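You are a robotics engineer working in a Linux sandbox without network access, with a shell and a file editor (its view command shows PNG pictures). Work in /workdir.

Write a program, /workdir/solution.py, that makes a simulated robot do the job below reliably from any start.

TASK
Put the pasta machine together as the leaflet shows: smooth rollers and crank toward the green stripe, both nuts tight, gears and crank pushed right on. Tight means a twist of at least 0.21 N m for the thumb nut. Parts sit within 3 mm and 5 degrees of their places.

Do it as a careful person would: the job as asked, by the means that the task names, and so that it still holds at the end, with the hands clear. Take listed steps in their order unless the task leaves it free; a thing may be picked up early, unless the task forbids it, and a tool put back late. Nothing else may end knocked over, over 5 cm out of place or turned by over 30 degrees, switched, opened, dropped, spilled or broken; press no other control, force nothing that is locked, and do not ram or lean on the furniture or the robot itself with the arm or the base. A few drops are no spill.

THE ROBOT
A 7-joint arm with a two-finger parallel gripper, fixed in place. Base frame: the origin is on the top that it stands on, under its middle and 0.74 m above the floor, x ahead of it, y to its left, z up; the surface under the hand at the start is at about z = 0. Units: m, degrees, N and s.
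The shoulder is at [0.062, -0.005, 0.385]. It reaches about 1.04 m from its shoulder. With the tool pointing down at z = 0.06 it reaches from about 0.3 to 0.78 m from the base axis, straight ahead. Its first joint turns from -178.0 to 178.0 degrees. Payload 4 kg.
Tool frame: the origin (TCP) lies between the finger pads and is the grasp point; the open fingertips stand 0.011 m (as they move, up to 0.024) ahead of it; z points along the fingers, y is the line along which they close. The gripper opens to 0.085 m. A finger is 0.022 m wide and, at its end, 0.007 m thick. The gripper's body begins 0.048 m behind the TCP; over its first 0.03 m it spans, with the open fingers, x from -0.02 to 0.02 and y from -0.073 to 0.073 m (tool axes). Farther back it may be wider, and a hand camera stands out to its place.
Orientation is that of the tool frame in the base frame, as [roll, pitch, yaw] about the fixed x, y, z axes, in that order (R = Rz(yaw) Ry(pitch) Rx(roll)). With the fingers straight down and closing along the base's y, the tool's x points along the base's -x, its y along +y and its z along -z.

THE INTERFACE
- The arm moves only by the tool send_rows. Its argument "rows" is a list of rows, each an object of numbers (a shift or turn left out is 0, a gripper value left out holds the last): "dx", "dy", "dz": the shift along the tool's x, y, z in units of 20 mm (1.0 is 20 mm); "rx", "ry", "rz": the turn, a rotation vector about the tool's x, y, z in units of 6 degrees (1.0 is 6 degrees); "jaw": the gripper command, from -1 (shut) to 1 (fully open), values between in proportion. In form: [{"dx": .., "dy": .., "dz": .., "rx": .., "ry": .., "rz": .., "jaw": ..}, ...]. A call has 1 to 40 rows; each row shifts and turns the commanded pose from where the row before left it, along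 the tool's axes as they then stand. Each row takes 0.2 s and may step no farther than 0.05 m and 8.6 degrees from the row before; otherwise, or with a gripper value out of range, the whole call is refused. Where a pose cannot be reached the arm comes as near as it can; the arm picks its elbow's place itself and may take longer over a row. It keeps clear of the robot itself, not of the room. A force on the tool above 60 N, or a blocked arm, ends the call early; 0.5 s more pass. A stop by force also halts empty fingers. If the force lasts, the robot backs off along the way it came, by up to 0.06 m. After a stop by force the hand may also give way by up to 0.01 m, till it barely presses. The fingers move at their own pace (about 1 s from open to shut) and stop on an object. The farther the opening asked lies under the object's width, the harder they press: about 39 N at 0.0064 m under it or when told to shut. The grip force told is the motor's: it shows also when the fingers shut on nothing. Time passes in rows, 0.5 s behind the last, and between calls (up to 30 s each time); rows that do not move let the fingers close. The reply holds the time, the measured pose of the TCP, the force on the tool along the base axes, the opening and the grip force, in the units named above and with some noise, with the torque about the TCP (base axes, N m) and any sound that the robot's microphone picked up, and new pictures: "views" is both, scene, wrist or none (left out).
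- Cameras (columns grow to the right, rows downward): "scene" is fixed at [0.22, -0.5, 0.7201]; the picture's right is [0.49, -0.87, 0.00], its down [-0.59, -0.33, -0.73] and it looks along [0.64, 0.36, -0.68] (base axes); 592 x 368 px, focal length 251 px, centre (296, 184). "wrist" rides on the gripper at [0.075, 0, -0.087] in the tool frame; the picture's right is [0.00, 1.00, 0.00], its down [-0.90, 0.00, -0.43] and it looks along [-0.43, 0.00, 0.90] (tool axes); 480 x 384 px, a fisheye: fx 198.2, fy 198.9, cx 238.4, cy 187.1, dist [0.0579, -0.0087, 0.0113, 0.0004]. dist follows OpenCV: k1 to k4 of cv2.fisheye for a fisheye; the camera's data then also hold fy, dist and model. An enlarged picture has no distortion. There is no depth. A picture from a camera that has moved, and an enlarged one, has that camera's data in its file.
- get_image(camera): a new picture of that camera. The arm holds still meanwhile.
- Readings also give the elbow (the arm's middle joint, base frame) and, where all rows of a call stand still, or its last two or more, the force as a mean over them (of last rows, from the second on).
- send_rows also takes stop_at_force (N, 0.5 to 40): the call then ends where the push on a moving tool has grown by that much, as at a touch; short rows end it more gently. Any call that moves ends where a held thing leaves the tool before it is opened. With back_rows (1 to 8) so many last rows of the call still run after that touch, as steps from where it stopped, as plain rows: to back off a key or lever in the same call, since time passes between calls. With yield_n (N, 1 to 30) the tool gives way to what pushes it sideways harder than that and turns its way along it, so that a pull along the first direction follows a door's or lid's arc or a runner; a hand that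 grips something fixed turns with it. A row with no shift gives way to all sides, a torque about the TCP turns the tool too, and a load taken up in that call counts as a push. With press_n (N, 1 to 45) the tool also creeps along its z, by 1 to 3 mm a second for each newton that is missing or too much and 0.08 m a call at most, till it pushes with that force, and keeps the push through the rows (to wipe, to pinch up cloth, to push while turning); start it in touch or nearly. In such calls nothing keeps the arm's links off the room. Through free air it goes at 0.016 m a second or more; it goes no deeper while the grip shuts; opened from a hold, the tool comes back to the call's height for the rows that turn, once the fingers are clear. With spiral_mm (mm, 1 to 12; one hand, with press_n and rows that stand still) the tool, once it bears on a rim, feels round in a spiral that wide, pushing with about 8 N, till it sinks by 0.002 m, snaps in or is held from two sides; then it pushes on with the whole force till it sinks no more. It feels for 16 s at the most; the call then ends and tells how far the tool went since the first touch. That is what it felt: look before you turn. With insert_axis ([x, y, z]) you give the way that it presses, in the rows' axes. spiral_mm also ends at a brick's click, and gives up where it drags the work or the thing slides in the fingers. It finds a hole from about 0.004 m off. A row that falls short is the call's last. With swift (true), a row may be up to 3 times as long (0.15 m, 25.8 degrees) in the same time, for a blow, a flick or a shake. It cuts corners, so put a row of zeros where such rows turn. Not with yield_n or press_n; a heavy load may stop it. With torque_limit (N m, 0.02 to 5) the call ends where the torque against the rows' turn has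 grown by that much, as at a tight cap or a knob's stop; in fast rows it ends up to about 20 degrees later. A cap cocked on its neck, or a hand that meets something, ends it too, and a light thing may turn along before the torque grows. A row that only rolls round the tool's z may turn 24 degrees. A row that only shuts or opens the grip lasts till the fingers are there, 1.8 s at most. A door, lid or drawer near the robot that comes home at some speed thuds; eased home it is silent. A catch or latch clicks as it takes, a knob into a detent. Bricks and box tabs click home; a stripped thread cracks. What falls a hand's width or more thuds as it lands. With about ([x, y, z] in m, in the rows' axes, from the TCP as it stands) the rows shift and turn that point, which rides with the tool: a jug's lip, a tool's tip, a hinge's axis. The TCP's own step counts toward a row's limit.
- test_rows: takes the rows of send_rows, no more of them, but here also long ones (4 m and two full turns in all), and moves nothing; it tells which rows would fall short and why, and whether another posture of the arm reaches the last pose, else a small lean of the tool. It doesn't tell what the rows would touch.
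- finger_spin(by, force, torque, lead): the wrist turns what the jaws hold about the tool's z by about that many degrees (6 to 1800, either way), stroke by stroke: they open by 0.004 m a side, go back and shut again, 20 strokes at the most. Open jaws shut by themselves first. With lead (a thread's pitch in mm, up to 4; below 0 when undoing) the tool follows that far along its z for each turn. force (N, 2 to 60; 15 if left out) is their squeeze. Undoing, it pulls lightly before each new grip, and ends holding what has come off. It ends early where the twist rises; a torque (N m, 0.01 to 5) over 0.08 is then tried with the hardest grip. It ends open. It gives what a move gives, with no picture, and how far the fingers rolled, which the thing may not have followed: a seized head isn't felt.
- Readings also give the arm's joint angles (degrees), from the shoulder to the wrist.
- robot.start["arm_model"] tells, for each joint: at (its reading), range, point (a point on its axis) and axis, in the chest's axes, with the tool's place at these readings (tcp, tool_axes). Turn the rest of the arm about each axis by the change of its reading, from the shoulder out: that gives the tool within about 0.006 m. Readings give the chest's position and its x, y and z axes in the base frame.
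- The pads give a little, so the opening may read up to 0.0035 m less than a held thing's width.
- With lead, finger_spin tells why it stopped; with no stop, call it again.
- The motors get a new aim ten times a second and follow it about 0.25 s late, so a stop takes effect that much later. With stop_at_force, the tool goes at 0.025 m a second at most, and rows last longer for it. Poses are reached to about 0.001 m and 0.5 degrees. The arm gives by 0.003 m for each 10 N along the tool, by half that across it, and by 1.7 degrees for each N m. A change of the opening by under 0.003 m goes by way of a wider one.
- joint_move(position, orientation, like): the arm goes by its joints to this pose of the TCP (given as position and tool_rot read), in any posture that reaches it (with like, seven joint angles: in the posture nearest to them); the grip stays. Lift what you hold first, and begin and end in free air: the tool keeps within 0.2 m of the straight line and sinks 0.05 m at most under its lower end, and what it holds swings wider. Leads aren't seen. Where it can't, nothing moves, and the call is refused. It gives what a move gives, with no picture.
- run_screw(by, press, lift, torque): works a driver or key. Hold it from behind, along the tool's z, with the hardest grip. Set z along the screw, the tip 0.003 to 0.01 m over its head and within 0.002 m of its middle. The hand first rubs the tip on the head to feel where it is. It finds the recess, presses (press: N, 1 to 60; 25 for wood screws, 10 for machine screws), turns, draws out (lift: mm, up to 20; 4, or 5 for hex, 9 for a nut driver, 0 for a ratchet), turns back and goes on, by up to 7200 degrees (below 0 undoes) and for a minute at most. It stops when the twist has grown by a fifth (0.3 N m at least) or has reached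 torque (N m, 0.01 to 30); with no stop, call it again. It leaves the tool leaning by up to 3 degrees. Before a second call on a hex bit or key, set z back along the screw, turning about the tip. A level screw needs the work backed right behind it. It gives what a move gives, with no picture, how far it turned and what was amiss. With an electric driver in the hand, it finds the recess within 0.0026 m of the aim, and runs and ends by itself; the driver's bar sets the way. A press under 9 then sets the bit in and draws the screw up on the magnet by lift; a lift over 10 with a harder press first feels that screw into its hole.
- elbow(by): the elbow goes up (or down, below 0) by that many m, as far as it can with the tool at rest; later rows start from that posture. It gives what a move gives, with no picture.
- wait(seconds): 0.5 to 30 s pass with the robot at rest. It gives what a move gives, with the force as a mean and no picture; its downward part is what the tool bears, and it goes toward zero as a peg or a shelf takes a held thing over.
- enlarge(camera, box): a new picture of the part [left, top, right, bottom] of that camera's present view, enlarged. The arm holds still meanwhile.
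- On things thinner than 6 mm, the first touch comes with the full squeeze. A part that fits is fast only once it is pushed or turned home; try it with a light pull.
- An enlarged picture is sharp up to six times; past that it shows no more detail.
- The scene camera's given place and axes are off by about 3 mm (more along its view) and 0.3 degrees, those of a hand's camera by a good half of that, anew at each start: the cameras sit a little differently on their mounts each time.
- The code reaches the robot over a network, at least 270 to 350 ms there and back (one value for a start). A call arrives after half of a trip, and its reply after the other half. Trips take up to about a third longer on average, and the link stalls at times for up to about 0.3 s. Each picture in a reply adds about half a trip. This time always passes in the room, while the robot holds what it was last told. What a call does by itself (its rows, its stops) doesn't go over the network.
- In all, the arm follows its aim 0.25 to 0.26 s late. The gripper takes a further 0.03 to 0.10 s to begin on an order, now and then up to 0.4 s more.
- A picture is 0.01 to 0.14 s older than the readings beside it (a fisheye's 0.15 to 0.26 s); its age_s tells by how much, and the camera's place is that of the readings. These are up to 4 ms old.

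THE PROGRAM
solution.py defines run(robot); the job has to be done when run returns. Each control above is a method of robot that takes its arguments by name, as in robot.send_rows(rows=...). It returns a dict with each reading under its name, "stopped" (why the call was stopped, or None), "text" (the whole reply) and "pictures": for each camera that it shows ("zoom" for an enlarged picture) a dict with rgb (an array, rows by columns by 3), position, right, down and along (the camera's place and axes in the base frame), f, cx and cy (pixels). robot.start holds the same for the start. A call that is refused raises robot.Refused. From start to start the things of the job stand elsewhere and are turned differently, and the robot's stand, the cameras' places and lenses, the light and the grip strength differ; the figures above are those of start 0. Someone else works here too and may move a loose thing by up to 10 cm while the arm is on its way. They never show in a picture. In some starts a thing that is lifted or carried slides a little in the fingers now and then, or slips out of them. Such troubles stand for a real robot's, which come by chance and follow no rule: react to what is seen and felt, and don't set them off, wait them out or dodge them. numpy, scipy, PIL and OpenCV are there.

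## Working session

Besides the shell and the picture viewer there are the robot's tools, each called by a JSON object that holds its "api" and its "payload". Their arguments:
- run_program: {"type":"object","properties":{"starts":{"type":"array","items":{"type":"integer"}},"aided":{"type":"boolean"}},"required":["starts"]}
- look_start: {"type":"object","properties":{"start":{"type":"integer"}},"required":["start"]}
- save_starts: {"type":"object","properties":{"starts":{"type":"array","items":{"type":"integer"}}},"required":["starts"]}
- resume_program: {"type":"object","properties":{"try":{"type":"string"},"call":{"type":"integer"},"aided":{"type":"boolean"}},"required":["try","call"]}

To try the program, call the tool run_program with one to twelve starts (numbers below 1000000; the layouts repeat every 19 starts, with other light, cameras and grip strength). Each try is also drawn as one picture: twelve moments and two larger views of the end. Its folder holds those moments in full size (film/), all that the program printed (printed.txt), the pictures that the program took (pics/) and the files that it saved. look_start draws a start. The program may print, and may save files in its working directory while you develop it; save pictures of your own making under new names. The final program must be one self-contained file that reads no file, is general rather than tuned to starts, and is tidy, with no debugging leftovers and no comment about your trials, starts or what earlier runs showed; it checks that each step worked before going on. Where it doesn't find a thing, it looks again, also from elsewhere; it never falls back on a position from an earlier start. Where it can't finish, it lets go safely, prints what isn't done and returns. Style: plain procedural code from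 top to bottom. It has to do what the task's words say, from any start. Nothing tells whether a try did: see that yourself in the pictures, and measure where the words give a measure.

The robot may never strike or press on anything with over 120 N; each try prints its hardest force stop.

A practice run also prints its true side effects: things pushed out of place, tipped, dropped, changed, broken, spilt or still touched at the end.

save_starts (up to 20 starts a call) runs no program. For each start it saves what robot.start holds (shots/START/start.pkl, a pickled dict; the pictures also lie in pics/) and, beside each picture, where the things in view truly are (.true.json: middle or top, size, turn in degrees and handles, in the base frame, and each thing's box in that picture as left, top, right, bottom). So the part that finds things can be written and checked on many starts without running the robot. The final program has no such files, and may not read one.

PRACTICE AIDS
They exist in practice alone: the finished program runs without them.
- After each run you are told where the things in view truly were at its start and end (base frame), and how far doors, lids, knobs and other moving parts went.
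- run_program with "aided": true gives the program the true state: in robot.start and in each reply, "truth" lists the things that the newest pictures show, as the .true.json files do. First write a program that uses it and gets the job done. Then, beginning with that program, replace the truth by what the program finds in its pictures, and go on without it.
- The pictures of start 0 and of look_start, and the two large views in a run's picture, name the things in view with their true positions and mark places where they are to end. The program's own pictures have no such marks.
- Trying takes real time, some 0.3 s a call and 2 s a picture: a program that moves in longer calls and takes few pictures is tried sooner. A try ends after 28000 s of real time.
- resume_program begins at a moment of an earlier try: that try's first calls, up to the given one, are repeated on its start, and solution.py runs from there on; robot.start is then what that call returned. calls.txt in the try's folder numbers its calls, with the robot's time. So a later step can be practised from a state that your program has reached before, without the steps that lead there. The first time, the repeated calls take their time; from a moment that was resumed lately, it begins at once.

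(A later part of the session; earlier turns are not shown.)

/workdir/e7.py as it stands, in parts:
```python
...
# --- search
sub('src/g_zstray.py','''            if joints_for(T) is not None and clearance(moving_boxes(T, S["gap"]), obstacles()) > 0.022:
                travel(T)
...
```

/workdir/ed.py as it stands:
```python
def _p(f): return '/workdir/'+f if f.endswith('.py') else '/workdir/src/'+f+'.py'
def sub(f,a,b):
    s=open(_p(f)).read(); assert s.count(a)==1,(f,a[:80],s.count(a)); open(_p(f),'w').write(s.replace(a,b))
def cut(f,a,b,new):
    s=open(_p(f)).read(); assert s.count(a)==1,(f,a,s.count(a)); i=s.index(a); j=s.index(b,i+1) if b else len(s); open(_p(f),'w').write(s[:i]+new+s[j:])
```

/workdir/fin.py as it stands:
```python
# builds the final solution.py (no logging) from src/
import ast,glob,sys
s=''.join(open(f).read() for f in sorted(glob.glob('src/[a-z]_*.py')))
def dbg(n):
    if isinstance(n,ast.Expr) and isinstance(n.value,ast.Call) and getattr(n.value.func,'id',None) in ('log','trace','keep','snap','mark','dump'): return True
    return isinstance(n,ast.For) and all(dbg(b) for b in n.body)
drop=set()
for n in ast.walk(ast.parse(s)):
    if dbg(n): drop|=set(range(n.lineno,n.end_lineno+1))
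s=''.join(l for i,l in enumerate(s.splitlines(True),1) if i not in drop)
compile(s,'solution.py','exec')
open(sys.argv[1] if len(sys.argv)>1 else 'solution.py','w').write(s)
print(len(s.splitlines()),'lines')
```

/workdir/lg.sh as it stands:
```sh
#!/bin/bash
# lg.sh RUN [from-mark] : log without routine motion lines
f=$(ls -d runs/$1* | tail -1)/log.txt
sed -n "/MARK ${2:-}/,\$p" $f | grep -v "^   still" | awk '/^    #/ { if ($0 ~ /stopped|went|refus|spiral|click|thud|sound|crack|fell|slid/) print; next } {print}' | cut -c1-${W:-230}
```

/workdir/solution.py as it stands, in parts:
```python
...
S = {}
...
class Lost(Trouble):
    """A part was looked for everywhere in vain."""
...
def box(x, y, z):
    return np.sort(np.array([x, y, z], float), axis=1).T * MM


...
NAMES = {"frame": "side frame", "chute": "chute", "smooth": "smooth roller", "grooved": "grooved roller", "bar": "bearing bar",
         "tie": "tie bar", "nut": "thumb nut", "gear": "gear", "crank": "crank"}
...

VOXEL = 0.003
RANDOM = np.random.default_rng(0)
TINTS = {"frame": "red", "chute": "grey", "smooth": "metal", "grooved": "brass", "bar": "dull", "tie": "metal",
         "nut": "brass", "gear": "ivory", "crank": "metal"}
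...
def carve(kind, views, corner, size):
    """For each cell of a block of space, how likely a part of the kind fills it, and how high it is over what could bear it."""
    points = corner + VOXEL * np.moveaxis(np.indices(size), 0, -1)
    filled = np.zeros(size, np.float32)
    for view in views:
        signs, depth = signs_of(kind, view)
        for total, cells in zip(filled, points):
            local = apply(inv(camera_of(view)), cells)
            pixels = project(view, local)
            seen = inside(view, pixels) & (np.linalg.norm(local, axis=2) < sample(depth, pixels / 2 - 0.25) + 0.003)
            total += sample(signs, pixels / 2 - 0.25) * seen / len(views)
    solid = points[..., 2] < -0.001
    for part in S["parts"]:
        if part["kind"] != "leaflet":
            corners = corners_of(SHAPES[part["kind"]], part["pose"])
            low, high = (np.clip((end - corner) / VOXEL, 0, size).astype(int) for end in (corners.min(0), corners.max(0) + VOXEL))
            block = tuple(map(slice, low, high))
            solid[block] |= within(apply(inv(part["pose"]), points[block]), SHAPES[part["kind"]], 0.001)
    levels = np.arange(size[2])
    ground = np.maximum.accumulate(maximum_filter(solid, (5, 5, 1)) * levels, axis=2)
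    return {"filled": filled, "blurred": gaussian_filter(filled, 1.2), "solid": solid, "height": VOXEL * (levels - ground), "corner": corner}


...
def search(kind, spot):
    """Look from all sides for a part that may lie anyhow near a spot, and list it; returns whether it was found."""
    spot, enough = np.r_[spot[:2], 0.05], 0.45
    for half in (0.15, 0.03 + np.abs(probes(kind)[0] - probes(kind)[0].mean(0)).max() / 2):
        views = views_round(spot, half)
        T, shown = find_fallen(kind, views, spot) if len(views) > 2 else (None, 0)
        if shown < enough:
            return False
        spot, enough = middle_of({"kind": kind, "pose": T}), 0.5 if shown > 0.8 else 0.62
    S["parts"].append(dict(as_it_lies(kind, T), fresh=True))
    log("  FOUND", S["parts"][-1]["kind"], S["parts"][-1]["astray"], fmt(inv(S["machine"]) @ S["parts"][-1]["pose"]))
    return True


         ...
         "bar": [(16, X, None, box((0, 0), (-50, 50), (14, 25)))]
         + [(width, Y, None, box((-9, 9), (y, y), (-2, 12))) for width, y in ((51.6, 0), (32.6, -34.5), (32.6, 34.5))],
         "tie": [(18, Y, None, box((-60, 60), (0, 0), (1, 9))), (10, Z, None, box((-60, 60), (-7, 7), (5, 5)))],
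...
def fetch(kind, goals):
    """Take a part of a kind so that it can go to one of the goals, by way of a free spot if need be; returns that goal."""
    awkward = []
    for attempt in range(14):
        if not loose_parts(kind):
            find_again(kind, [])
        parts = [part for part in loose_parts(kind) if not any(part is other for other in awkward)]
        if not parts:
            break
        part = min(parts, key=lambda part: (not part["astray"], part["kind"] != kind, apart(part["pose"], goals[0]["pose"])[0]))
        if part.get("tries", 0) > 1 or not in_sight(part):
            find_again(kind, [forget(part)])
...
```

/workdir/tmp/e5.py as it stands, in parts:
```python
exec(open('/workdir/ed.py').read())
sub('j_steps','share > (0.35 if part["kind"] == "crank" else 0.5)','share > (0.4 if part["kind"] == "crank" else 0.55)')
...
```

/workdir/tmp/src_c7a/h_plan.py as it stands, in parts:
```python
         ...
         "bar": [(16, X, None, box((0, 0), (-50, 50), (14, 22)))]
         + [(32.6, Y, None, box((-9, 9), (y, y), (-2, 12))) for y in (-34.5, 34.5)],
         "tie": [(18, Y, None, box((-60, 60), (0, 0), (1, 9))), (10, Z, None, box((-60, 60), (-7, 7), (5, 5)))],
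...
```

```bash
cd /workdir; cat tmp/o1.txt | cut -c1-330; W=190 ./lg.sh 033_start207 | grep -v "    found" | grep -v "FORCE$" | head -90
```

```text
Traceback (most recent call last):
  File "/workdir/t21.py", line 51, in <module>
    lays=[o.split()[2]+('-' if o.endswith('None') else '') if o.startswith('stage lay') else 's' if o=='search' else o.split()[1]+('-' if o.endswith('None') else '*') for o in OUT if o!='unreachable']
                                                                                                                     ~~~~~~~~~^^^
IndexError: list index out of range
0 cpu 49 sim 894 calls 286 chute: stage chute None; stage bar; stage drag-105 | gear2 slow 8 | gear3 slow 8 | gear4 slow 9
3 cpu 33 sim 909 calls 281 roller1: stage tie
6 cpu 47 sim 955 calls 304 roller1: stage tie | nut1: stage nut
9 cpu 44 sim 944 calls 302 roller1: stage tie | nut1: stage nut | gear3: HIT-1_let_go
12 cpu 34 sim 962 calls 307 chute: stage chute | roller1: stage tie | crank: stage crank
15 cpu 30 sim 881 calls 280 chute: stage chute
18 cpu 33 sim 982 calls 317 chute: stage chute | roller1: stage tie | nut2: stage nut | crank: stage crank
== MARK bar2 call 220 real 410
    #221 t531 (272.2 29.4 63.8 | 0.0 0.1 -96.9) F [0.1 0.4 0.3] M [-0.01  0.01  0.03] g0.0/17 q 22 82 -22 22 22 77 98 stopped in row 1: the held thing left the tool
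MISHAP Trouble('the hand was stopped on its way: stopped in row 1: the held thing left the tool; the commanded pose is now the measured one') None
cal (540.5 95.8 0.0 | 0.0 0.0 45.2) 0.8916666666666667 [0.2164 0.1858 0.3557] [-0.0331 -0.1095 -0.0578]
   moved bar [(np.float64(0.5317903757095337), '(701.6 305.0 0.0 | 0.0 0.0 -139.8)')]
plan bar (258.6 30.8 0.0 | 0.0 0.0 173.8) ('(-0.0 -0.0 39.4 | 0.0 -0.0 90.0)', '(80.0 -0.0 120.5 | 0.0 0.0 0.0)')
  close bar (2.0 -1.0 0.0 | 0.0 0.0 -0.2) 0.52
   moved bar [(np.float64(0.5464404225349426), '(701.6 303.3 0.0 | 0.0 0.0 -139.8)')]
plan bar (256.2 30.9 0.0 | 0.0 0.0 173.7) ('(-0.0 -0.0 39.4 | 0.0 -0.0 90.0)', '(80.0 -0.0 120.5 | 0.0 0.0 0.0)')
  close bar (-0.2 -0.8 0.0 | 0.0 0.0 -0.1) 0.37
  FOUND bar True (285.6 30.8 7.8 | 176.5 -88.8 177.5)
plan bar (285.6 30.8 7.8 | 176.5 -88.8 177.5) None
stage lay bar 0 None
stage lay half 40 (0.0516, 24, '(14.9 0.0 1.3 | -0.0 -87.2 -180.0)', '(-232.8 -127.4 8.0 | 60.0 -90.0 0.0)')
  close bar (-0.0 -0.8 -0.9 | -0.1 -0.0 0.0) 0.61
  held bar (-0.0 -0.1 0.5 | 0.0 0.1 -0.2) 0.62 (-0.0 -0.2 0.6 | 0.0 -0.3 -0.4) 0.62
    #332 t792 (-423.1 -118.2 267.6 | -0.1 -0.2 -120.5) F [ 0.3 -0.4 -0.6] M [ 0.    0.   -0.02] g85.4/0 q -65 23 -24 108 12 51 140 heard: thud, thud
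  FOUND bar True (-282.8 -190.5 7.7 | 89.5 -89.7 -33.6)
plan bar (-282.8 -190.5 7.7 | 89.5 -89.7 -33.6) None
stage lay bar 12 (0.0516, 120, '(24.9 0.0 13.6 | -0.0 -44.0 180.0)', '(-280.1 -164.6 4.5 | 0.0 -18.0 -90.0)')
  close bar (0.0 -1.3 -0.0 | 0.2 0.0 0.0) 0.83
  held bar (0.1 -0.2 0.3 | 0.1 0.1 0.2) 0.81 (0.2 0.0 0.3 | 0.4 -0.0 0.9) 0.80
  FOUND bar True (-280.9 -169.1 7.9 | -1.5 -88.8 -87.6)
plan bar (-280.9 -169.1 7.9 | -1.5 -88.8 -87.6) None
stage lay bar 0 None
stage lay half 40 (0.0516, 24, '(16.0 0.0 -0.1 | -180.0 -89.6 -0.0)', '(-247.4 -152.8 8.0 | -120.0 -90.0 0.0)')
  close bar (0.0 -0.2 -0.3 | 0.0 -0.0 0.0) 0.73
  held bar (-0.0 0.3 -0.1 | -0.0 0.0 -0.2) 0.81 (-0.0 0.3 -0.6 | -0.0 1.3 -0.3) 0.84
    #406 t1002 (-223.9 -71.0 263.9 | 0.2 -0.1 74.8) F [ 0.8 -0.3 -0.3] M [ 0.02  0.01 -0.02] g84.9/0 q -12 21 7 110 -3 50 -40 heard: thud
  FOUND bar True (-269.0 -65.9 22.4 | 179.8 -0.2 -58.1)
plan bar (-269.0 -65.9 22.4 | 179.8 -0.2 -58.1) None
stage lay bar 0 None
stage lay half 40 (0.0516, 75, '(15.3 0.0 -7.4 | 180.0 32.2 180.0)', '(-372.8 -107.5 8.0 | 60.0 -90.0 0.0)')
  close bar (-0.4 0.5 0.0 | 0.0 0.0 -0.4) 0.83
  held bar (-0.4 -0.1 0.2 | 0.1 -0.0 -0.1) 0.84 (-0.5 -0.1 0.3 | 0.1 0.2 -0.1) 0.86
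  FOUND bar True (-373.9 -106.6 9.6 | 68.4 89.8 -51.3)
plan bar (-373.9 -106.6 9.6 | 68.4 89.8 -51.3) None
stage lay bar 9 (0.0516, 120, '(-24.9 0.0 13.6 | 0.0 44.0 180.0)', '(-242.4 -144.0 4.5 | 0.0 18.0 60.0)')
  close bar (0.0 0.9 3.2 | 0.4 -0.0 -0.0) 0.61
  held bar (0.1 -0.0 -0.2 | -0.0 0.4 0.0) 0.25 (-1.2 0.1 2.6 | 0.1 -4.3 -0.1) 0.77
  SLID 2.8 -4.3
  FOUND bar True (-245.7 -147.0 8.2 | -23.7 -89.1 -95.7)
plan bar (-245.7 -147.0 8.2 | -23.7 -89.1 -95.7) None
stage lay bar 3 (0.032600000000000004, 138, '(26.9 -34.5 15.6 | 0.0 44.0 0.0)', '(-236.2 -117.8 4.5 | -0.0 -18.0 30.0)')
  close bar (-0.0 0.7 2.5 | -0.3 0.0 -0.0) 0.66
  held bar (-0.2 0.2 0.4 | 0.1 0.0 -0.1) 0.66 (-1.5 0.5 3.1 | -0.0 0.5 0.1) 0.89
  SLID 3.5 0.5
MISHAP Trouble('it could not be taken') None
cal (540.5 95.8 0.0 | 0.0 0.0 45.2) 0.8850574712643678 [0.3263 0.4839 0.503 ] [ 0.0391 -0.1049 -0.099 ]
  FOUND bar False (-233.1 -114.2 0.0 | 0.0 0.0 -150.2)
plan bar (-233.1 -114.5 0.0 | 0.0 0.0 -150.2) ('(0.0 0.0 39.4 | 0.0 -0.0 -90.0)', '(80.0 0.0 120.5 | 0.0 0.0 0.0)')
  close bar (0.1 0.9 0.0 | 0.0 0.0 -0.0) 0.89
  held bar (-0.0 0.4 0.4 | -0.0 -0.2 0.1) 0.60 (-0.0 0.6 3.7 | 0.0 -0.6 -0.4) 0.94
  SLID 3.7 -0.6
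  in -1.6
  seat bar (0.6 -1.0 -1.6 | -0.4 0.0 -0.1)
  check bar (1.3 -0.2 -1.4 | 0.0 0.0 0.0) 0.93 machine (0.6 -0.1 0.0 | 0.0 0.0 0.2) 0.75 1
== MARK tie call 600 real 1487
plan tie (38.2 139.7 0.0 | 0.0 0.0 -0.0) ('(0.0 -0.0 26.2 | 0.0 -0.0 180.0)', '(0.0 0.0 143.0 | 0.0 0.0 0.0)')
  close tie (0.6 -0.3 0.0 | 0.0 0.0 -0.1) 0.99
  held tie (-0.0 -0.3 0.1 | -0.0 0.1 -0.2) 0.95 (0.0 -0.3 0.1 | 0.0 0.1 -0.2) 0.94
  in 0.1
  seat tie (0.7 -0.4 0.1 | -0.1 -0.2 0.1)
  check tie (-0.2 0.2 -0.8 | 0.0 0.0 0.0) 0.98 machine (0.4 0.1 0.0 | 0.0 0.0 0.2) 0.73 1
== MARK nut1 call 617 real 1520
plan nut (-143.6 -78.3 0.0 | 0.0 0.0 -0.0) ('(0.0 -0.0 27.0 | 0.0 -0.0 180.0)', '(-80.0 0.0 153.0 | 0.0 0.0 0.0)')
  close nut (0.3 -1.1 0.0 | 0.0 0.0 0.0) 0.78
  held nut (0.0 -0.2 0.3 | -0.0 -0.0 -0.0) 0.80 (0.0 -0.4 0.4 | -0.0 -0.1 0.0) 0.80
  in 7.7
  seat nut (0.4 -0.2 7.7 | -0.1 -0.0 0.1)
  nut over 4.6 0.3 
  nut over 2.6 0.3 
  nut over 2.8 0.3 
    #635 t1776 (-80.2 -0.1 186.0 | -0.3 -0.9 39.7) F [ 0.3  0.3 -0.1] M [ 0.01  0.06 -0.01] g42.1/0 q 23 34 27 109 -24 42 -77 fingers rolled: 22.0 strokes: 2 stopped: the twist at the wrist 
  nut over 2.9 0.26 the twist at the wrist rose to the torque asked for
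  check nut (-0.7 -0.2 1.8 | 0.0 0.0 0.0) 0.85 machine (-0.8 0.5 0.0 | 0.0 0.0 0.3) 0.74 1
== MARK nut2 call 637 real 1906
plan nut (137.9 -115.9 0.0 | 0.0 0.0 -0.0) ('(-0.0 -0.0 27.0 | 0.0 -0.0 72.0)', '(80.0 0.0 153.0 | 0.0 0.0 0.0)')
  close nut (0.2 -0.6 0.0 | 0.0 0.0 0.0) 0.75
  held nut (-0.0 0.6 0.5 | -0.0 -0.0 0.0) 0.74 (-0.0 0.7 0.7 | 0.0 0.0 -0.0) 0.74
  in 8.1
  seat nut (0.4 -0.2 8.1 | -0.1 0.0 0.2)
  nut over 6.2 0.3 
  nut over 4.2 0.3 
  nut over 3.2 0.3 
    #654 t2034 (80.5 -1.6 182.2 | -0.2 -0.4 118.8) F [ 0.   0.3 -0.6] M [ 0.02 -0.02  0.02] g42.0/0 q 17 46 4 79 -4 55 -29 fingers rolled: 21.0 strokes: 2 stopped: the twist at the wrist ros
  nut over 3.3 0.26 the twist at the wrist rose to the torque asked for
  check nut (0.1 -1.2 1.1 | 0.0 0.0 0.0) 0.89 machine (0.6 -0.2 0.0 | 0.0 0.0 0.2) 0.82 1
== MARK gear1 call 656 real 2360
plan gear (-94.5 -179.3 0.0 | 0.0 0.0 -0.0) None
```

```bash
cd /workdir && cat > tmp/e1.py <<'EOF'
exec(open('/workdir/ed.py').read())
sub('h_plan','''         + [(width, Y, None, box((-9, 9), (y, y), (-2, 12))) for width, y in ((51.6, 0), (32.6, -34.5), (32.6, 34.5))],''',
'''         + [(32.6, Y, None, box((-9, 9), (y, y), (-2, 12))) for y in (-34.5, 34.5)],''')
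sub('i_hand','for attempt in range(14):','for attempt in range(18):')
sub('g_zstray','''    return {"filled": filled, "blurred": gaussian_filter(filled, 1.2), "solid": solid, "height": VOXEL * (levels - ground), "corner": corner}''',
'''    height = VOXEL * (levels - ground)
    return {"filled": filled, "blurred": gaussian_filter(filled, 1.2), "solid": solid, "height": height, "corner": corner}''')
EOF
python3 tmp/e1.py; python3 fin.py; cp solution.py tmp/final_a.py; cp -r src tmp/src_c10b; awk 'length>140 {print FNR": "length}' solution.py; grep -nE "\b(log|trace|keep|snap|fmt|DBG|truth|pickle|open)\(" solution.py; python3 - <<'EOF'
import ast,builtins,symtable
s=open('/workdir/solution.py').read(); g={}; exec(compile(s,'s','exec'),g)
def walk(t):
    for y in t.get_symbols():
        if y.is_global() and y.is_referenced() and y.get_name() not in g and not hasattr(builtins,y.get_name()): print('UNDEFINED',t.get_name(),y.get_name())
    for c in t.get_children(): walk(c)
walk(symtable.symtable(s,'s','exec'))
import re
for n in g:
    if not n.startswith('__') and len(re.findall(r'\b'+n+r'\b',s))<2: print('unused',n)
EOF
head -20 solution.py; for r in runs/032_* runs/027_*; do echo $r $(date -r $r/log.txt +%H:%M) $(grep -E "MARK (nut1|gear1|end)" $r/log.txt | awk '{print $3,$7}'); done; pgrep -fa "dry.py|t21.py"
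```

```text
2429 lines
596:    logs = np.log(cv2.GaussianBlur(view["rgb"].astype(np.float32), (0, 0), 1.0) + 10)
818:    green = np.log(top[..., 1] / np.maximum(top[..., 0], top[..., 2])) * seen
1027:    r, g, b = np.moveaxis(np.log(plan + 6), 2, 0)
UNDEFINED top spin
UNDEFINED top shape
UNDEFINED top side
UNDEFINED top width
UNDEFINED top y
import contextlib
import functools
import itertools
import re

import cv2
import numpy as np
from scipy.ndimage import gaussian_filter, maximum_filter
from scipy.spatial.transform import Rotation

X, Y, Z = np.eye(3)
MM = 0.001

# The robot, its last reading, the hand camera's correction and all that is known of the table.
S = {}


class Trouble(Exception):
    """A step did not work."""

runs/032_start200 13:36 nut1 823 gear1 2184
runs/032_start201 13:29 nut1 967 gear1 1771
runs/032_start202 14:06
runs/032_start203 13:36 nut1 1068 gear1 1920
runs/032_start204 13:29 nut1 1105 gear1 1878
runs/032_start205 13:45 nut1 947 gear1 1957
runs/032_start206 13:27 nut1 914 gear1 1780
runs/032_start207 13:51
runs/032_start208 13:34 nut1 1079 gear1 2112
runs/032_start209 13:35 nut1 808 gear1 1687
runs/032_start210 13:43 nut1 1144 gear1 2106
runs/032_start211 13:26 nut1 765 gear1 1602
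runs/027_start38 05:57 nut1 734 gear1 1378 end 1923
runs/027_start39 05:59 nut1 752 gear1 1445 end 2069
runs/027_start40 06:00 nut1 769 gear1 1475 end 2160
runs/027_start41 06:05 nut1 695 gear1 1604 end 2416
runs/027_start42 05:56 nut1 736 gear1 1372 end 1917
runs/027_start43 06:05 nut1 912 gear1 1743 end 2382
runs/027_start44 06:22
runs/027_start45 06:04 nut1 909 gear1 1639 end 2373
runs/027_start46 05:57 nut1 664 gear1 1367 end 1888
runs/027_start47 06:04 nut1 931 gear1 1611 end 2314
runs/027_start48 06:00 nut1 742 gear1 1454 end 2140
runs/027_start49 06:02 nut1 688 gear1 1665 end 2236
```

```bash
cd /workdir && cat > tmp/e1.py <<'EOF'
exec(open('/workdir/ed.py').read())
sub('g_zstray','''    spot, enough = np.r_[spot[:2], 0.05], 0.45
''','''    if S["reply"]["time_s"] > LAST_SEARCH:
        raise Lost("the search for a %s has taken too long" % NAMES[kind])
    spot, enough = np.r_[spot[:2], 0.05], 0.45
''')
sub('g_zstray','''VOXEL = 0.003
''','''VOXEL = 0.003
LAST_SEARCH = 3900  # seconds after which no new search is begun
''')
EOF
python3 tmp/e1.py; python3 fin.py; cp solution.py tmp/final_a.py; rm -rf tmp/src_c10b; cp -r src tmp/src_c10b; python3 -c "
g={}; exec(open('solution.py').read(),g); print(g['LAST_SEARCH'], g['NAMES'])"
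```

```text
2432 lines
3900 {'frame': 'side frame', 'chute': 'chute', 'smooth': 'smooth roller', 'grooved': 'grooved roller', 'bar': 'bearing bar', 'tie': 'tie bar', 'nut': 'thumb nut', 'gear': 'gear', 'crank': 'crank'}
```

{"api": "run_program", "payload": {"starts": [212,213,214,215,216,217,218,219,224,227,228,229]}}

```text
start 212: the program ran to its end; ended at 1516 s after 467 calls; force stops 0; side effects: none; picture: runs/034_start212/film.png
truly, at the start (base frame, m): side frame middle [0.617, -0.245, 0.062], turned 132.0 degrees; bearing bar middle [0.693, -0.309, 0.011], turned 172.0 degrees; side frame middle [0.398, 0.001, 0.062], turned 152.0 degrees; bearing bar middle [0.412, -0.175, 0.011], turned 28.0 degrees; pasta chute middle [0.631, -0.477, 0.031], turned -17.0 degrees; smooth roller middle [0.884, -0.158, 0.012], turned 42.0 degrees; roller gear middle [0.726, -0.076, 0.007], turned -44.0 degrees; smooth roller middle [0.841, -0.195, 0.012], turned 44.0 degrees; roller gear middle [0.676, 0.028, 0.007], turned 137.0 degrees; grooved roller middle [0.473, 0.27, 0.012], turned 48.0 degrees; roller gear middle [0.718, 0.048, 0.007], turned -22.0 degrees; grooved roller middle [0.452, 0.201, 0.012], turned 44.0 degrees; roller gear middle [0.587, 0.158, 0.007], turned 139.0 degrees; tie bar middle [0.59, 0.009, 0.005], turned 137.0 degrees; roller crank middle [0.272, 0.027, 0.01], turned 132.0 degrees; thumb nut middle [0.459, 0.103, 0.007], turned -48.0 degrees
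truly, at the end (base frame, m): side frame middle [0.598, -0.152, 0.072], turned -45.0 degrees; bearing bar middle [0.598, -0.152, 0.132], turned 135.0 degrees; side frame middle [0.484, -0.039, 0.072], turned 135.0 degrees; bearing bar middle [0.484, -0.04, 0.132], turned -44.0 degrees; pasta chute middle [0.542, -0.097, 0.041], turned 135.0 degrees; smooth roller middle [0.557, -0.081, 0.115], turned 45.0 degrees; roller gear middle [0.642, -0.13, 0.114], turned 45.0 degrees; smooth roller middle [0.574, -0.062, 0.115], turned 45.0 degrees; roller gear middle [0.575, -0.197, 0.114], turned -135.0 degrees; grooved roller middle [0.508, -0.129, 0.115], turned 45.0 degrees; roller gear middle [0.624, -0.148, 0.114], turned 45.0 degrees; grooved roller middle [0.526, -0.112, 0.115], turned -135.0 degrees; roller gear middle [0.593, -0.178, 0.114], turned 45.0 degrees; tie bar middle [0.542, -0.096, 0.148], turned 135.0 degrees; roller crank middle [0.486, 0.027, 0.078], turned -25.0 degrees; thumb nut middle [0.598, -0.152, 0.16], turned -69.0 degrees
The pasta machine is put together.

start 213: the program ran to its end; ended at 1451 s after 473 calls; force stops 0; side effects: none; picture: runs/034_start213/film.png
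truly, at the start (base frame, m): side frame middle [0.621, -0.27, 0.062], turned 100.0 degrees; bearing bar middle [0.782, -0.307, 0.011], turned 54.0 degrees; side frame middle [0.375, -0.032, 0.062], turned 133.0 degrees; bearing bar middle [0.404, 0.082, 0.011], turned -143.0 degrees; pasta chute middle [0.746, -0.431, 0.031], turned -20.0 degrees; smooth roller middle [0.843, -0.146, 0.012], turned 48.0 degrees; roller gear middle [0.726, -0.016, 0.007], turned 128.0 degrees; smooth roller middle [0.838, -0.249, 0.012], turned 46.0 degrees; roller gear middle [0.712, -0.111, 0.007], turned 58.0 degrees; grooved roller middle [0.512, 0.224, 0.012], turned 44.0 degrees; roller gear middle [0.685, 0.061, 0.007], turned -64.0 degrees; grooved roller middle [0.477, 0.175, 0.012], turned 42.0 degrees; roller gear middle [0.603, 0.072, 0.007], turned 142.0 degrees; tie bar middle [0.902, -0.126, 0.005], turned 131.0 degrees; roller crank middle [0.289, 0.146, 0.01], turned 132.0 degrees; thumb nut middle [0.677, -0.061, 0.007], turned 126.0 degrees
truly, at the end (base frame, m): side frame middle [0.597, -0.152, 0.072], turned -45.0 degrees; bearing bar middle [0.597, -0.151, 0.132], turned 135.0 degrees; side frame middle [0.485, -0.038, 0.072], turned 135.0 degrees; bearing bar middle [0.485, -0.037, 0.132], turned -45.0 degrees; pasta chute middle [0.542, -0.095, 0.041], turned -45.0 degrees; smooth roller middle [0.574, -0.062, 0.115], turned 44.0 degrees; roller gear middle [0.624, -0.147, 0.114], turned -136.0 degrees; smooth roller middle [0.556, -0.079, 0.115], turned -135.0 degrees; roller gear middle [0.641, -0.131, 0.114], turned -136.0 degrees; grooved roller middle [0.508, -0.128, 0.115], turned 45.0 degrees; roller gear middle [0.575, -0.196, 0.114], turned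 45.0 degrees; grooved roller middle [0.525, -0.11, 0.115], turned -135.0 degrees; roller gear middle [0.592, -0.178, 0.114], turned -135.0 degrees; tie bar middle [0.54, -0.096, 0.148], turned -45.0 degrees; roller crank middle [0.487, 0.028, 0.078], turned -32.0 degrees; thumb nut middle [0.598, -0.152, 0.16], turned 107.0 degrees
The pasta machine is put together.

start 214: the program ran to its end; ended at 1664 s after 543 calls; force stops 0; side effects: none; picture: runs/034_start214/film.png
truly, at the start (base frame, m): side frame middle [0.376, 0.028, 0.062], turned 45.0 degrees; bearing bar middle [0.408, 0.161, 0.011], turned 159.0 degrees; side frame middle [0.595, 0.251, 0.062], turned 47.0 degrees; bearing bar middle [0.598, 0.334, 0.011], turned 45.0 degrees; pasta chute middle [0.233, -0.143, 0.031], turned 147.0 degrees; smooth roller middle [0.462, -0.264, 0.012], turned -43.0 degrees; roller gear middle [0.563, -0.074, 0.007], turned 26.0 degrees; smooth roller middle [0.461, -0.173, 0.012], turned -40.0 degrees; roller gear middle [0.605, -0.122, 0.007], turned -34.0 degrees; grooved roller middle [0.904, 0.157, 0.012], turned -47.0 degrees; roller gear middle [0.714, -0.007, 0.007], turned -55.0 degrees; grooved roller middle [0.863, 0.207, 0.012], turned -53.0 degrees; tie bar middle [0.658, 0.029, 0.005], turned 36.0 degrees; roller crank middle [0.697, 0.382, 0.01], turned 66.0 degrees; thumb nut middle [0.417, -0.066, 0.007], turned 50.0 degrees; thumb nut middle [0.675, 0.179, 0.007], turned 123.0 degrees
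truly, at the end (base frame, m): side frame middle [0.484, 0.038, 0.072], turned 45.0 degrees; bearing bar middle [0.484, 0.039, 0.132], turned 45.0 degrees; side frame middle [0.598, 0.153, 0.072], turned 45.0 degrees; bearing bar middle [0.598, 0.153, 0.132], turned 45.0 degrees; pasta chute middle [0.54, 0.094, 0.041], turned 46.0 degrees; smooth roller middle [0.558, 0.081, 0.115], turned -45.0 degrees; roller gear middle [0.505, -0.006, 0.114], turned -45.0 degrees; smooth roller middle [0.575, 0.063, 0.115], turned -45.0 degrees; roller gear middle [0.489, 0.012, 0.114], turned 135.0 degrees; grooved roller middle [0.509, 0.13, 0.115], turned 135.0 degrees; roller gear middle [0.458, 0.043, 0.114], turned 135.0 degrees; grooved roller middle [0.527, 0.112, 0.115], turned 135.0 degrees; roller gear middle [0.44, 0.061, 0.114], turned -45.0 degrees; tie bar middle [0.54, 0.096, 0.148], turned 45.0 degrees; roller crank middle [0.664, 0.151, 0.078], turned -133.0 degrees; thumb nut middle [0.484, 0.039, 0.16], turned 48.0 degrees
The pasta machine is put together.

start 215: the program ran to its end; ended at 1871 s after 625 calls; force stops 0; side effects: none; picture: runs/034_start215/film.png
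truly, at the start (base frame, m): side frame middle [0.665, -0.274, 0.062], turned 125.0 degrees; bearing bar middle [0.791, -0.298, 0.011], turned 51.0 degrees; side frame middle [0.342, -0.056, 0.062], turned 155.0 degrees; bearing bar middle [0.353, 0.083, 0.011], turned 111.0 degrees; pasta chute middle [0.72, -0.451, 0.031], turned -44.0 degrees; smooth roller middle [0.884, -0.185, 0.012], turned 47.0 degrees; roller gear middle [0.725, -0.006, 0.007], turned 86.0 degrees; smooth roller middle [0.847, -0.241, 0.012], turned 49.0 degrees; roller gear middle [0.697, 0.048, 0.007], turned 25.0 degrees; grooved roller middle [0.488, 0.265, 0.012], turned 39.0 degrees; roller gear middle [0.651, 0.091, 0.007], turned 64.0 degrees; grooved roller middle [0.43, 0.194, 0.012], turned 40.0 degrees; roller gear middle [0.583, 0.127, 0.007], turned 36.0 degrees; tie bar middle [0.608, -0.004, 0.005], turned 130.0 degrees; roller crank middle [0.206, 0.039, 0.01], turned 102.0 degrees; thumb nut middle [0.665, -0.191, 0.007], turned -157.0 degrees
truly, at the end (base frame, m): side frame middle [0.598, -0.152, 0.072], turned -45.0 degrees; bearing bar middle [0.598, -0.151, 0.132], turned 135.0 degrees; side frame middle [0.484, -0.039, 0.072], turned 135.0 degrees; bearing bar middle [0.484, -0.038, 0.132], turned 135.0 degrees; pasta chute middle [0.541, -0.095, 0.041], turned 135.0 degrees; smooth roller middle [0.555, -0.079, 0.115], turned 45.0 degrees; roller gear middle [0.575, -0.197, 0.114], turned 45.0 degrees; smooth roller middle [0.574, -0.062, 0.115], turned 45.0 degrees; roller gear middle [0.642, -0.131, 0.114], turned 45.0 degrees; grooved roller middle [0.507, -0.128, 0.115], turned 45.0 degrees; roller gear middle [0.624, -0.148, 0.114], turned 45.0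 degrees; grooved roller middle [0.526, -0.111, 0.115], turned -135.0 degrees; roller gear middle [0.594, -0.178, 0.114], turned -135.0 degrees; tie bar middle [0.541, -0.095, 0.148], turned 135.0 degrees; roller crank middle [0.486, 0.028, 0.078], turned -27.0 degrees; thumb nut middle [0.598, -0.152, 0.16], turned -174.0 degrees
The pasta machine is put together.

start 216: the program ran to its end; ended at 1540 s after 510 calls; force stops 0; side effects: none; picture: runs/034_start216/film.png
truly, at the start (base frame, m): side frame middle [0.604, -0.267, 0.062], turned 130.0 degrees; bearing bar middle [0.674, -0.265, 0.011], turned 133.0 degrees; side frame middle [0.415, 0.003, 0.062], turned 132.0 degrees; bearing bar middle [0.297, -0.092, 0.011], turned 111.0 degrees; pasta chute middle [0.721, -0.406, 0.031], turned 77.0 degrees; smooth roller middle [0.859, -0.158, 0.012], turned 46.0 degrees; roller gear middle [0.73, -0.049, 0.007], turned 62.0 degrees; smooth roller middle [0.815, -0.218, 0.012], turned 54.0 degrees; roller gear middle [0.629, -0.007, 0.007], turned 135.0 degrees; grooved roller middle [0.473, 0.261, 0.012], turned 40.0 degrees; roller gear middle [0.491, 0.071, 0.007], turned 131.0 degrees; grooved roller middle [0.444, 0.196, 0.012], turned 40.0 degrees; roller gear middle [0.647, 0.061, 0.007], turned 158.0 degrees; tie bar middle [0.425, -0.191, 0.005], turned 126.0 degrees; roller crank middle [0.276, 0.088, 0.01], turned 169.0 degrees; thumb nut middle [0.68, -0.173, 0.007], turned 139.0 degrees
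truly, at the end (base frame, m): side frame middle [0.598, -0.152, 0.072], turned -45.0 degrees; bearing bar middle [0.598, -0.152, 0.132], turned 135.0 degrees; side frame middle [0.483, -0.039, 0.072], turned 135.0 degrees; bearing bar middle [0.484, -0.038, 0.132], turned -45.0 degrees; pasta chute middle [0.541, -0.096, 0.041], turned -45.0 degrees; smooth roller middle [0.557, -0.081, 0.115], turned 45.0 degrees; roller gear middle [0.642, -0.131, 0.114], turned 45.0 degrees; smooth roller middle [0.574, -0.062, 0.115], turned -135.0 degrees; roller gear middle [0.624, -0.148, 0.114], turned -135.0 degrees; grooved roller middle [0.507, -0.128, 0.115], turned 45.0 degrees; roller gear middle [0.575, -0.197, 0.114], turned -135.0 degrees; grooved roller middle [0.524, -0.11, 0.115], turned -135.0 degrees; roller gear middle [0.593, -0.178, 0.114], turned -135.0 degrees; tie bar middle [0.541, -0.096, 0.148], turned -45.0 degrees; roller crank middle [0.485, 0.027, 0.078], turned -37.0 degrees; thumb nut middle [0.598, -0.152, 0.16], turned 123.0 degrees
The pasta machine is put together.

start 217: the program ran to its end; ended at 1476 s after 466 calls; force stops 0; side effects: none; picture: runs/034_start217/film.png
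truly, at the start (base frame, m): side frame middle [0.595, -0.283, 0.062], turned 131.0 degrees; bearing bar middle [0.78, -0.308, 0.011], turned -104.0 degrees; side frame middle [0.387, -0.003, 0.062], turned 149.0 degrees; bearing bar middle [0.311, -0.06, 0.011], turned -137.0 degrees; pasta chute middle [0.672, -0.407, 0.031], turned -31.0 degrees; smooth roller middle [0.883, -0.123, 0.012], turned 42.0 degrees; roller gear middle [0.744, -0.051, 0.007], turned 158.0 degrees; smooth roller middle [0.832, -0.246, 0.012], turned 50.0 degrees; roller gear middle [0.716, 0.022, 0.007], turned 164.0 degrees; grooved roller middle [0.463, 0.275, 0.012], turned 34.0 degrees; roller gear middle [0.665, 0.066, 0.007], turned -145.0 degrees; grooved roller middle [0.373, 0.197, 0.012], turned 56.0 degrees; roller gear middle [0.562, 0.182, 0.007], turned -135.0 degrees; tie bar middle [0.568, 0.063, 0.005], turned 125.0 degrees; roller crank middle [0.246, 0.119, 0.01], turned 145.0 degrees; thumb nut middle [0.666, -0.182, 0.007], turned 7.0 degrees
truly, at the end (base frame, m): side frame middle [0.598, -0.153, 0.072], turned -45.0 degrees; bearing bar middle [0.598, -0.152, 0.132], turned -45.0 degrees; side frame middle [0.484, -0.039, 0.072], turned 135.0 degrees; bearing bar middle [0.484, -0.038, 0.132], turned -45.0 degrees; pasta chute middle [0.542, -0.095, 0.041], turned 135.0 degrees; smooth roller middle [0.574, -0.063, 0.115], turned 45.0 degrees; roller gear middle [0.642, -0.131, 0.114], turned -135.0 degrees; smooth roller middle [0.556, -0.079, 0.115], turned -135.0 degrees; roller gear middle [0.623, -0.149, 0.114], turned -135.0 degrees; grooved roller middle [0.507, -0.128, 0.115], turned 45.0 degrees; roller gear middle [0.593, -0.179, 0.114],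 turned -135.0 degrees; grooved roller middle [0.524, -0.11, 0.115], turned -135.0 degrees; roller gear middle [0.575, -0.196, 0.114], turned -135.0 degrees; tie bar middle [0.541, -0.095, 0.148], turned 135.0 degrees; roller crank middle [0.486, 0.027, 0.078], turned -40.0 degrees; thumb nut middle [0.484, -0.039, 0.16], turned -15.0 degrees
The pasta machine is put together.

start 218: the program ran to its end; ended at 1714 s after 555 calls; force stops 0; side effects: none; picture: runs/034_start218/film.png
truly, at the start (base frame, m): side frame middle [0.61, 0.213, 0.062], turned -161.0 degrees; bearing bar middle [0.726, 0.305, 0.011], turned 165.0 degrees; side frame middle [0.295, 0.205, 0.062], turned -165.0 degrees; bearing bar middle [0.19, 0.287, 0.011], turned 180.0 degrees; pasta chute middle [0.817, 0.122, 0.031], turned -8.0 degrees; smooth roller middle [0.709, 0.521, 0.012], turned 89.0 degrees; roller gear middle [0.563, 0.482, 0.007], turned 96.0 degrees; smooth roller middle [0.752, 0.442, 0.012], turned 95.0 degrees; roller gear middle [0.405, 0.501, 0.007], turned 107.0 degrees; grooved roller middle [0.202, 0.501, 0.012], turned 92.0 degrees; roller gear middle [0.49, 0.509, 0.007], turned 78.0 degrees; grooved roller middle [0.159, 0.439, 0.012], turned 89.0 degrees; roller gear middle [0.354, 0.519, 0.007], turned -162.0 degrees; tie bar middle [0.486, 0.428, 0.005], turned 178.0 degrees; roller crank middle [0.111, 0.288, 0.01], turned 165.0 degrees; thumb nut middle [0.616, 0.336, 0.007], turned 172.0 degrees
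truly, at the end (base frame, m): side frame middle [0.531, 0.315, 0.072], turned 180.0 degrees; bearing bar middle [0.531, 0.315, 0.132], turned 179.0 degrees; side frame middle [0.37, 0.316, 0.072], turned 180.0 degrees; bearing bar middle [0.371, 0.316, 0.132], turned 180.0 degrees; pasta chute middle [0.45, 0.316, 0.041], turned 0.0 degrees; smooth roller middle [0.451, 0.363, 0.115], turned 89.0 degrees; roller gear middle [0.547, 0.362, 0.114], turned -91.0 degrees; smooth roller middle [0.45, 0.338, 0.115], turned -91.0 degrees; roller gear middle [0.546, 0.294, 0.114], turned -90.0 degrees; grooved roller middle [0.45, 0.294, 0.115], turned 90.0 degrees; roller gear middle [0.546, 0.337, 0.114], turned -91.0 degrees; grooved roller middle [0.45, 0.269, 0.115], turned 89.0 degrees; roller gear middle [0.546, 0.268, 0.114], turned 89.0 degrees; tie bar middle [0.451, 0.316, 0.148], turned 180.0 degrees; roller crank middle [0.325, 0.364, 0.078], turned 20.0 degrees; thumb nut middle [0.37, 0.315, 0.16], turned 25.0 degrees
The pasta machine is put together.

start 219: the program ran to its end; ended at 1871 s after 600 calls; force stops 0; side effects: none; picture: runs/034_start219/film.png
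truly, at the start (base frame, m): side frame middle [0.356, 0.107, 0.062], turned 51.0 degrees; bearing bar middle [0.351, -0.009, 0.011], turned -126.0 degrees; side frame middle [0.608, 0.319, 0.062], turned 32.0 degrees; bearing bar middle [0.632, 0.391, 0.011], turned 40.0 degrees; pasta chute middle [0.199, 0.095, 0.031], turned -100.0 degrees; smooth roller middle [0.494, -0.185, 0.012], turned -48.0 degrees; roller gear middle [0.598, 0.0, 0.007], turned -95.0 degrees; smooth roller middle [0.45, -0.134, 0.012], turned -52.0 degrees; roller gear middle [0.653, 0.012, 0.007], turned -38.0 degrees; grooved roller middle [0.811, 0.343, 0.012], turned -36.0 degrees; roller gear middle [0.691, 0.055, 0.007], turned 70.0 degrees; grooved roller middle [0.833, 0.213, 0.012], turned -51.0 degrees; roller gear middle [0.743, 0.076, 0.007], turned 135.0 degrees; tie bar middle [0.601, 0.07, 0.005], turned 46.0 degrees; roller crank middle [0.709, 0.487, 0.01], turned 44.0 degrees; thumb nut middle [0.466, -0.016, 0.007], turned 13.0 degrees
truly, at the end (base frame, m): side frame middle [0.484, 0.11, 0.072], turned 45.0 degrees; bearing bar middle [0.485, 0.109, 0.132], turned -135.0 degrees; side frame middle [0.597, 0.223, 0.072], turned -135.0 degrees; bearing bar middle [0.597, 0.224, 0.132], turned -135.0 degrees; pasta chute middle [0.541, 0.168, 0.041], turned -135.0 degrees; smooth roller middle [0.556, 0.151, 0.115], turned -45.0 degrees; roller gear middle [0.458, 0.114, 0.114], turned -45.0 degrees; smooth roller middle [0.574, 0.134, 0.115], turned -45.0 degrees; roller gear middle [0.506, 0.066, 0.114], turned 135.0 degrees; grooved roller middle [0.508, 0.2, 0.115], turned 135.0 degrees; roller gear middle [0.489, 0.083, 0.114], turned -45.0 degrees;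 grooved roller middle [0.526, 0.182, 0.115], turned 135.0 degrees; roller gear middle [0.441, 0.132, 0.114], turned -45.0 degrees; tie bar middle [0.541, 0.167, 0.148], turned 45.0 degrees; roller crank middle [0.662, 0.222, 0.078], turned -140.0 degrees; thumb nut middle [0.484, 0.11, 0.16], turned 4.0 degrees
The pasta machine is put together.

start 224: the program ran to its end; ended at 1620 s after 535 calls; force stops 0; side effects: none; picture: runs/034_start224/film.png
truly, at the start (base frame, m): side frame middle [0.615, -0.222, 0.062], turned 135.0 degrees; bearing bar middle [0.605, -0.358, 0.011], turned -130.0 degrees; side frame middle [0.338, -0.003, 0.062], turned 135.0 degrees; bearing bar middle [0.208, 0.178, 0.011], turned 3.0 degrees; pasta chute middle [0.776, -0.389, 0.031], turned 140.0 degrees; smooth roller middle [0.846, -0.15, 0.012], turned 46.0 degrees; roller gear middle [0.719, 0.023, 0.007], turned 84.0 degrees; smooth roller middle [0.787, -0.173, 0.012], turned 44.0 degrees; roller gear middle [0.529, 0.129, 0.007], turned 52.0 degrees; grooved roller middle [0.431, 0.278, 0.012], turned 51.0 degrees; roller gear middle [0.648, 0.054, 0.007], turned 121.0 degrees; grooved roller middle [0.405, 0.221, 0.012], turned 45.0 degrees; roller gear middle [0.569, 0.102, 0.007], turned -13.0 degrees; tie bar middle [0.639, -0.007, 0.005], turned 141.0 degrees; roller crank middle [0.284, 0.072, 0.01], turned 106.0 degrees; thumb nut middle [0.678, -0.149, 0.007], turned 159.0 degrees
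truly, at the end (base frame, m): side frame middle [0.563, -0.116, 0.072], turned 135.0 degrees; bearing bar middle [0.563, -0.116, 0.132], turned 135.0 degrees; side frame middle [0.449, -0.003, 0.072], turned 135.0 degrees; bearing bar middle [0.448, -0.004, 0.132], turned -45.0 degrees; pasta chute middle [0.506, -0.059, 0.041], turned -45.0 degrees; smooth roller middle [0.52, -0.043, 0.115], turned 45.0 degrees; roller gear middle [0.589, -0.111, 0.114], turned -135.0 degrees; smooth roller middle [0.538, -0.026, 0.115], turned 45.0 degrees; roller gear middle [0.54, -0.16, 0.114], turned -135.0 degrees; grooved roller middle [0.472, -0.092, 0.115], turned 45.0 degrees; roller gear middle [0.607, -0.094, 0.114], turned -135.0 degrees; grooved roller middle [0.489, -0.075, 0.115], turned -135.0 degrees; roller gear middle [0.557, -0.143, 0.114], turned 45.0 degrees; tie bar middle [0.506, -0.059, 0.148], turned 135.0 degrees; roller crank middle [0.45, 0.063, 0.078], turned -44.0 degrees; thumb nut middle [0.562, -0.117, 0.16], turned 141.0 degrees
The pasta machine is put together.

start 227: the program ran to its end; ended at 1615 s after 521 calls; force stops 0; side effects: none; picture: runs/034_start227/film.png
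truly, at the start (base frame, m): side frame middle [0.37, 0.057, 0.062], turned 46.0 degrees; bearing bar middle [0.346, -0.031, 0.011], turned 65.0 degrees; side frame middle [0.652, 0.24, 0.062], turned 48.0 degrees; bearing bar middle [0.662, 0.291, 0.011], turned 43.0 degrees; pasta chute middle [0.191, -0.095, 0.031], turned 89.0 degrees; smooth roller middle [0.464, -0.225, 0.012], turned -45.0 degrees; roller gear middle [0.565, -0.128, 0.007], turned 32.0 degrees; smooth roller middle [0.427, -0.19, 0.012], turned -44.0 degrees; roller gear middle [0.481, -0.05, 0.007], turned 17.0 degrees; grooved roller middle [0.907, 0.178, 0.012], turned -40.0 degrees; roller gear middle [0.706, -0.048, 0.007], turned 47.0 degrees; grooved roller middle [0.834, 0.244, 0.012], turned -32.0 degrees; roller gear middle [0.725, 0.038, 0.007], turned 134.0 degrees; tie bar middle [0.606, -0.008, 0.005], turned 54.0 degrees; roller crank middle [0.745, 0.336, 0.01], turned 14.0 degrees; thumb nut middle [0.441, -0.104, 0.007], turned 54.0 degrees
truly, at the end (base frame, m): side frame middle [0.484, 0.038, 0.072], turned 45.0 degrees; bearing bar middle [0.485, 0.038, 0.132], turned 45.0 degrees; side frame middle [0.598, 0.152, 0.072], turned 45.0 degrees; bearing bar middle [0.597, 0.152, 0.132], turned 45.0 degrees; pasta chute middle [0.541, 0.095, 0.041], turned 45.0 degrees; smooth roller middle [0.557, 0.08, 0.115], turned -45.0 degrees; roller gear middle [0.489, 0.012, 0.114], turned 135.0 degrees; smooth roller middle [0.575, 0.062, 0.115], turned -45.0 degrees; roller gear middle [0.506, -0.006, 0.114], turned -45.0 degrees; grooved roller middle [0.507, 0.128, 0.115], turned 135.0 degrees; roller gear middle [0.458, 0.043, 0.114], turned -44.0 degrees; grooved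 roller middle [0.526, 0.111, 0.115], turned 135.0 degrees; roller gear middle [0.44, 0.061, 0.114], turned -45.0 degrees; tie bar middle [0.541, 0.094, 0.148], turned -135.0 degrees; roller crank middle [0.664, 0.15, 0.078], turned -121.0 degrees; thumb nut middle [0.484, 0.039, 0.16], turned -37.0 degrees
The pasta machine is put together.

start 228: the program ran to its end; ended at 1586 s after 531 calls; force stops 0; side effects: none; picture: runs/034_start228/film.png
truly, at the start (base frame, m): side frame middle [0.541, -0.247, 0.062], turned 133.0 degrees; bearing bar middle [0.672, -0.331, 0.011], turned -124.0 degrees; side frame middle [0.328, 0.035, 0.062], turned 137.0 degrees; bearing bar middle [0.274, 0.179, 0.011], turned -110.0 degrees; pasta chute middle [0.722, -0.501, 0.031], turned -138.0 degrees; smooth roller middle [0.817, -0.187, 0.012], turned 40.0 degrees; roller gear middle [0.723, -0.055, 0.007], turned 157.0 degrees; smooth roller middle [0.751, -0.196, 0.012], turned 45.0 degrees; roller gear middle [0.622, -0.158, 0.007], turned 155.0 degrees; grooved roller middle [0.443, 0.241, 0.012], turned 43.0 degrees; roller gear middle [0.622, 0.033, 0.007], turned 154.0 degrees; grooved roller middle [0.377, 0.222, 0.012], turned 43.0 degrees; roller gear middle [0.571, 0.075, 0.007], turned -110.0 degrees; tie bar middle [0.829, -0.128, 0.005], turned 133.0 degrees; roller crank middle [0.234, 0.058, 0.01], turned 143.0 degrees; thumb nut middle [0.64, -0.058, 0.007], turned -130.0 degrees
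truly, at the end (base frame, m): side frame middle [0.526, -0.152, 0.072], turned -46.0 degrees; bearing bar middle [0.526, -0.152, 0.132], turned 135.0 degrees; side frame middle [0.414, -0.038, 0.072], turned 135.0 degrees; bearing bar middle [0.414, -0.039, 0.132], turned -45.0 degrees; pasta chute middle [0.47, -0.096, 0.041], turned -45.0 degrees; smooth roller middle [0.485, -0.079, 0.115], turned 45.0 degrees; roller gear middle [0.552, -0.147, 0.114], turned -135.0 degrees; smooth roller middle [0.503, -0.062, 0.115], turned -136.0 degrees; roller gear middle [0.57, -0.13, 0.114], turned -136.0 degrees; grooved roller middle [0.436, -0.128, 0.115], turned -135.0 degrees; roller gear middle [0.521, -0.178, 0.114], turned -135.0 degrees; grooved roller middle [0.454, -0.11, 0.115], turned -135.0 degrees; roller gear middle [0.504, -0.196, 0.114], turned -135.0 degrees; tie bar middle [0.47, -0.095, 0.148], turned -45.0 degrees; roller crank middle [0.416, 0.028, 0.078], turned -47.0 degrees; thumb nut middle [0.527, -0.152, 0.16], turned -148.0 degrees
The pasta machine is put together.

start 229: the program ran to its end; ended at 1544 s after 505 calls; force stops 0; side effects: none; picture: runs/034_start229/film.png
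truly, at the start (base frame, m): side frame middle [0.362, -0.025, 0.062], turned 40.0 degrees; bearing bar middle [0.223, -0.021, 0.011], turned 34.0 degrees; side frame middle [0.542, 0.233, 0.062], turned 39.0 degrees; bearing bar middle [0.557, 0.366, 0.011], turned 98.0 degrees; pasta chute middle [0.172, -0.173, 0.031], turned -97.0 degrees; smooth roller middle [0.398, -0.271, 0.012], turned -49.0 degrees; roller gear middle [0.562, -0.117, 0.007], turned -143.0 degrees; smooth roller middle [0.402, -0.166, 0.012], turned -40.0 degrees; roller gear middle [0.606, -0.063, 0.007], turned 18.0 degrees; grooved roller middle [0.813, 0.134, 0.012], turned -39.0 degrees; roller gear middle [0.667, 0.123, 0.007], turned 18.0 degrees; grooved roller middle [0.732, 0.257, 0.012], turned -49.0 degrees; roller gear middle [0.629, 0.006, 0.007], turned -108.0 degrees; tie bar middle [0.565, 0.038, 0.005], turned 50.0 degrees; roller crank middle [0.696, 0.33, 0.01], turned 45.0 degrees; thumb nut middle [0.329, -0.145, 0.007], turned 50.0 degrees
truly, at the end (base frame, m): side frame middle [0.413, 0.038, 0.072], turned 45.0 degrees; bearing bar middle [0.413, 0.039, 0.132], turned 45.0 degrees; side frame middle [0.528, 0.152, 0.072], turned -135.0 degrees; bearing bar middle [0.527, 0.152, 0.132], turned 45.0 degrees; pasta chute middle [0.471, 0.095, 0.041], turned 45.0 degrees; smooth roller middle [0.487, 0.08, 0.115], turned -46.0 degrees; roller gear middle [0.435, -0.006, 0.114], turned 135.0 degrees; smooth roller middle [0.504, 0.063, 0.115], turned -46.0 degrees; roller gear middle [0.418, 0.013, 0.114], turned 135.0 degrees; grooved roller middle [0.438, 0.129, 0.115], turned -46.0 degrees; roller gear middle [0.369, 0.062, 0.114], turned 134.0 degrees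; grooved roller middle [0.456, 0.112, 0.115], turned -45.0 degrees; roller gear middle [0.387, 0.044, 0.114], turned 135.0 degrees; tie bar middle [0.47, 0.095, 0.148], turned 45.0 degrees; roller crank middle [0.594, 0.15, 0.078], turned -124.0 degrees; thumb nut middle [0.414, 0.039, 0.16], turned 32.0 degrees
The pasta machine is put together.
```

```bash
cd /workdir; cmp solution.py tmp/final_a.py && echo same; ls runs/034_start212 runs/034_start212/film; grep -n "finger_spin" runs/034_start212/calls.txt | cut -c1-420; sed -n 100,104p runs/034_start212/calls.txt | cut -c1-300; for r in runs/034_*; do echo $r $(grep -ciE "left the tool" $r/calls.txt) $(grep -ci thud $r/calls.txt) $(grep -ci crack $r/calls.txt); done
```

```text
same
runs/034_start212:
calls.txt
film
film.png
pics
printed.txt
solution.py

runs/034_start212/film:
00_0s.png
01_51s.png
02_96s.png
03_149s.png
04_210s.png
05_297s.png
06_367s.png
07_522s.png
08_891s.png
09_1127s.png
10_1319s.png
11_1516s.png
246:246 672.3 s finger_spin
247:247 744.5 s finger_spin
248:248 798.1 s finger_spin
263:263 891.3 s finger_spin
264:264 963.2 s finger_spin
265:265 1012.9 s finger_spin
100 231.8 s enlarge
101 234.2 s send_rows
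102 241.9 s send_rows
103 242.3 s enlarge
104 246.0 s send_rows
runs/034_start212 0 0 0
runs/034_start213 0 0 0
runs/034_start214 0 0 0
runs/034_start215 0 0 0
runs/034_start216 0 0 0
runs/034_start217 0 0 0
runs/034_start218 0 0 0
runs/034_start219 0 0 0
runs/034_start224 0 0 0
runs/034_start227 0 0 0
runs/034_start228 0 0 0
runs/034_start229 0 0 0
```

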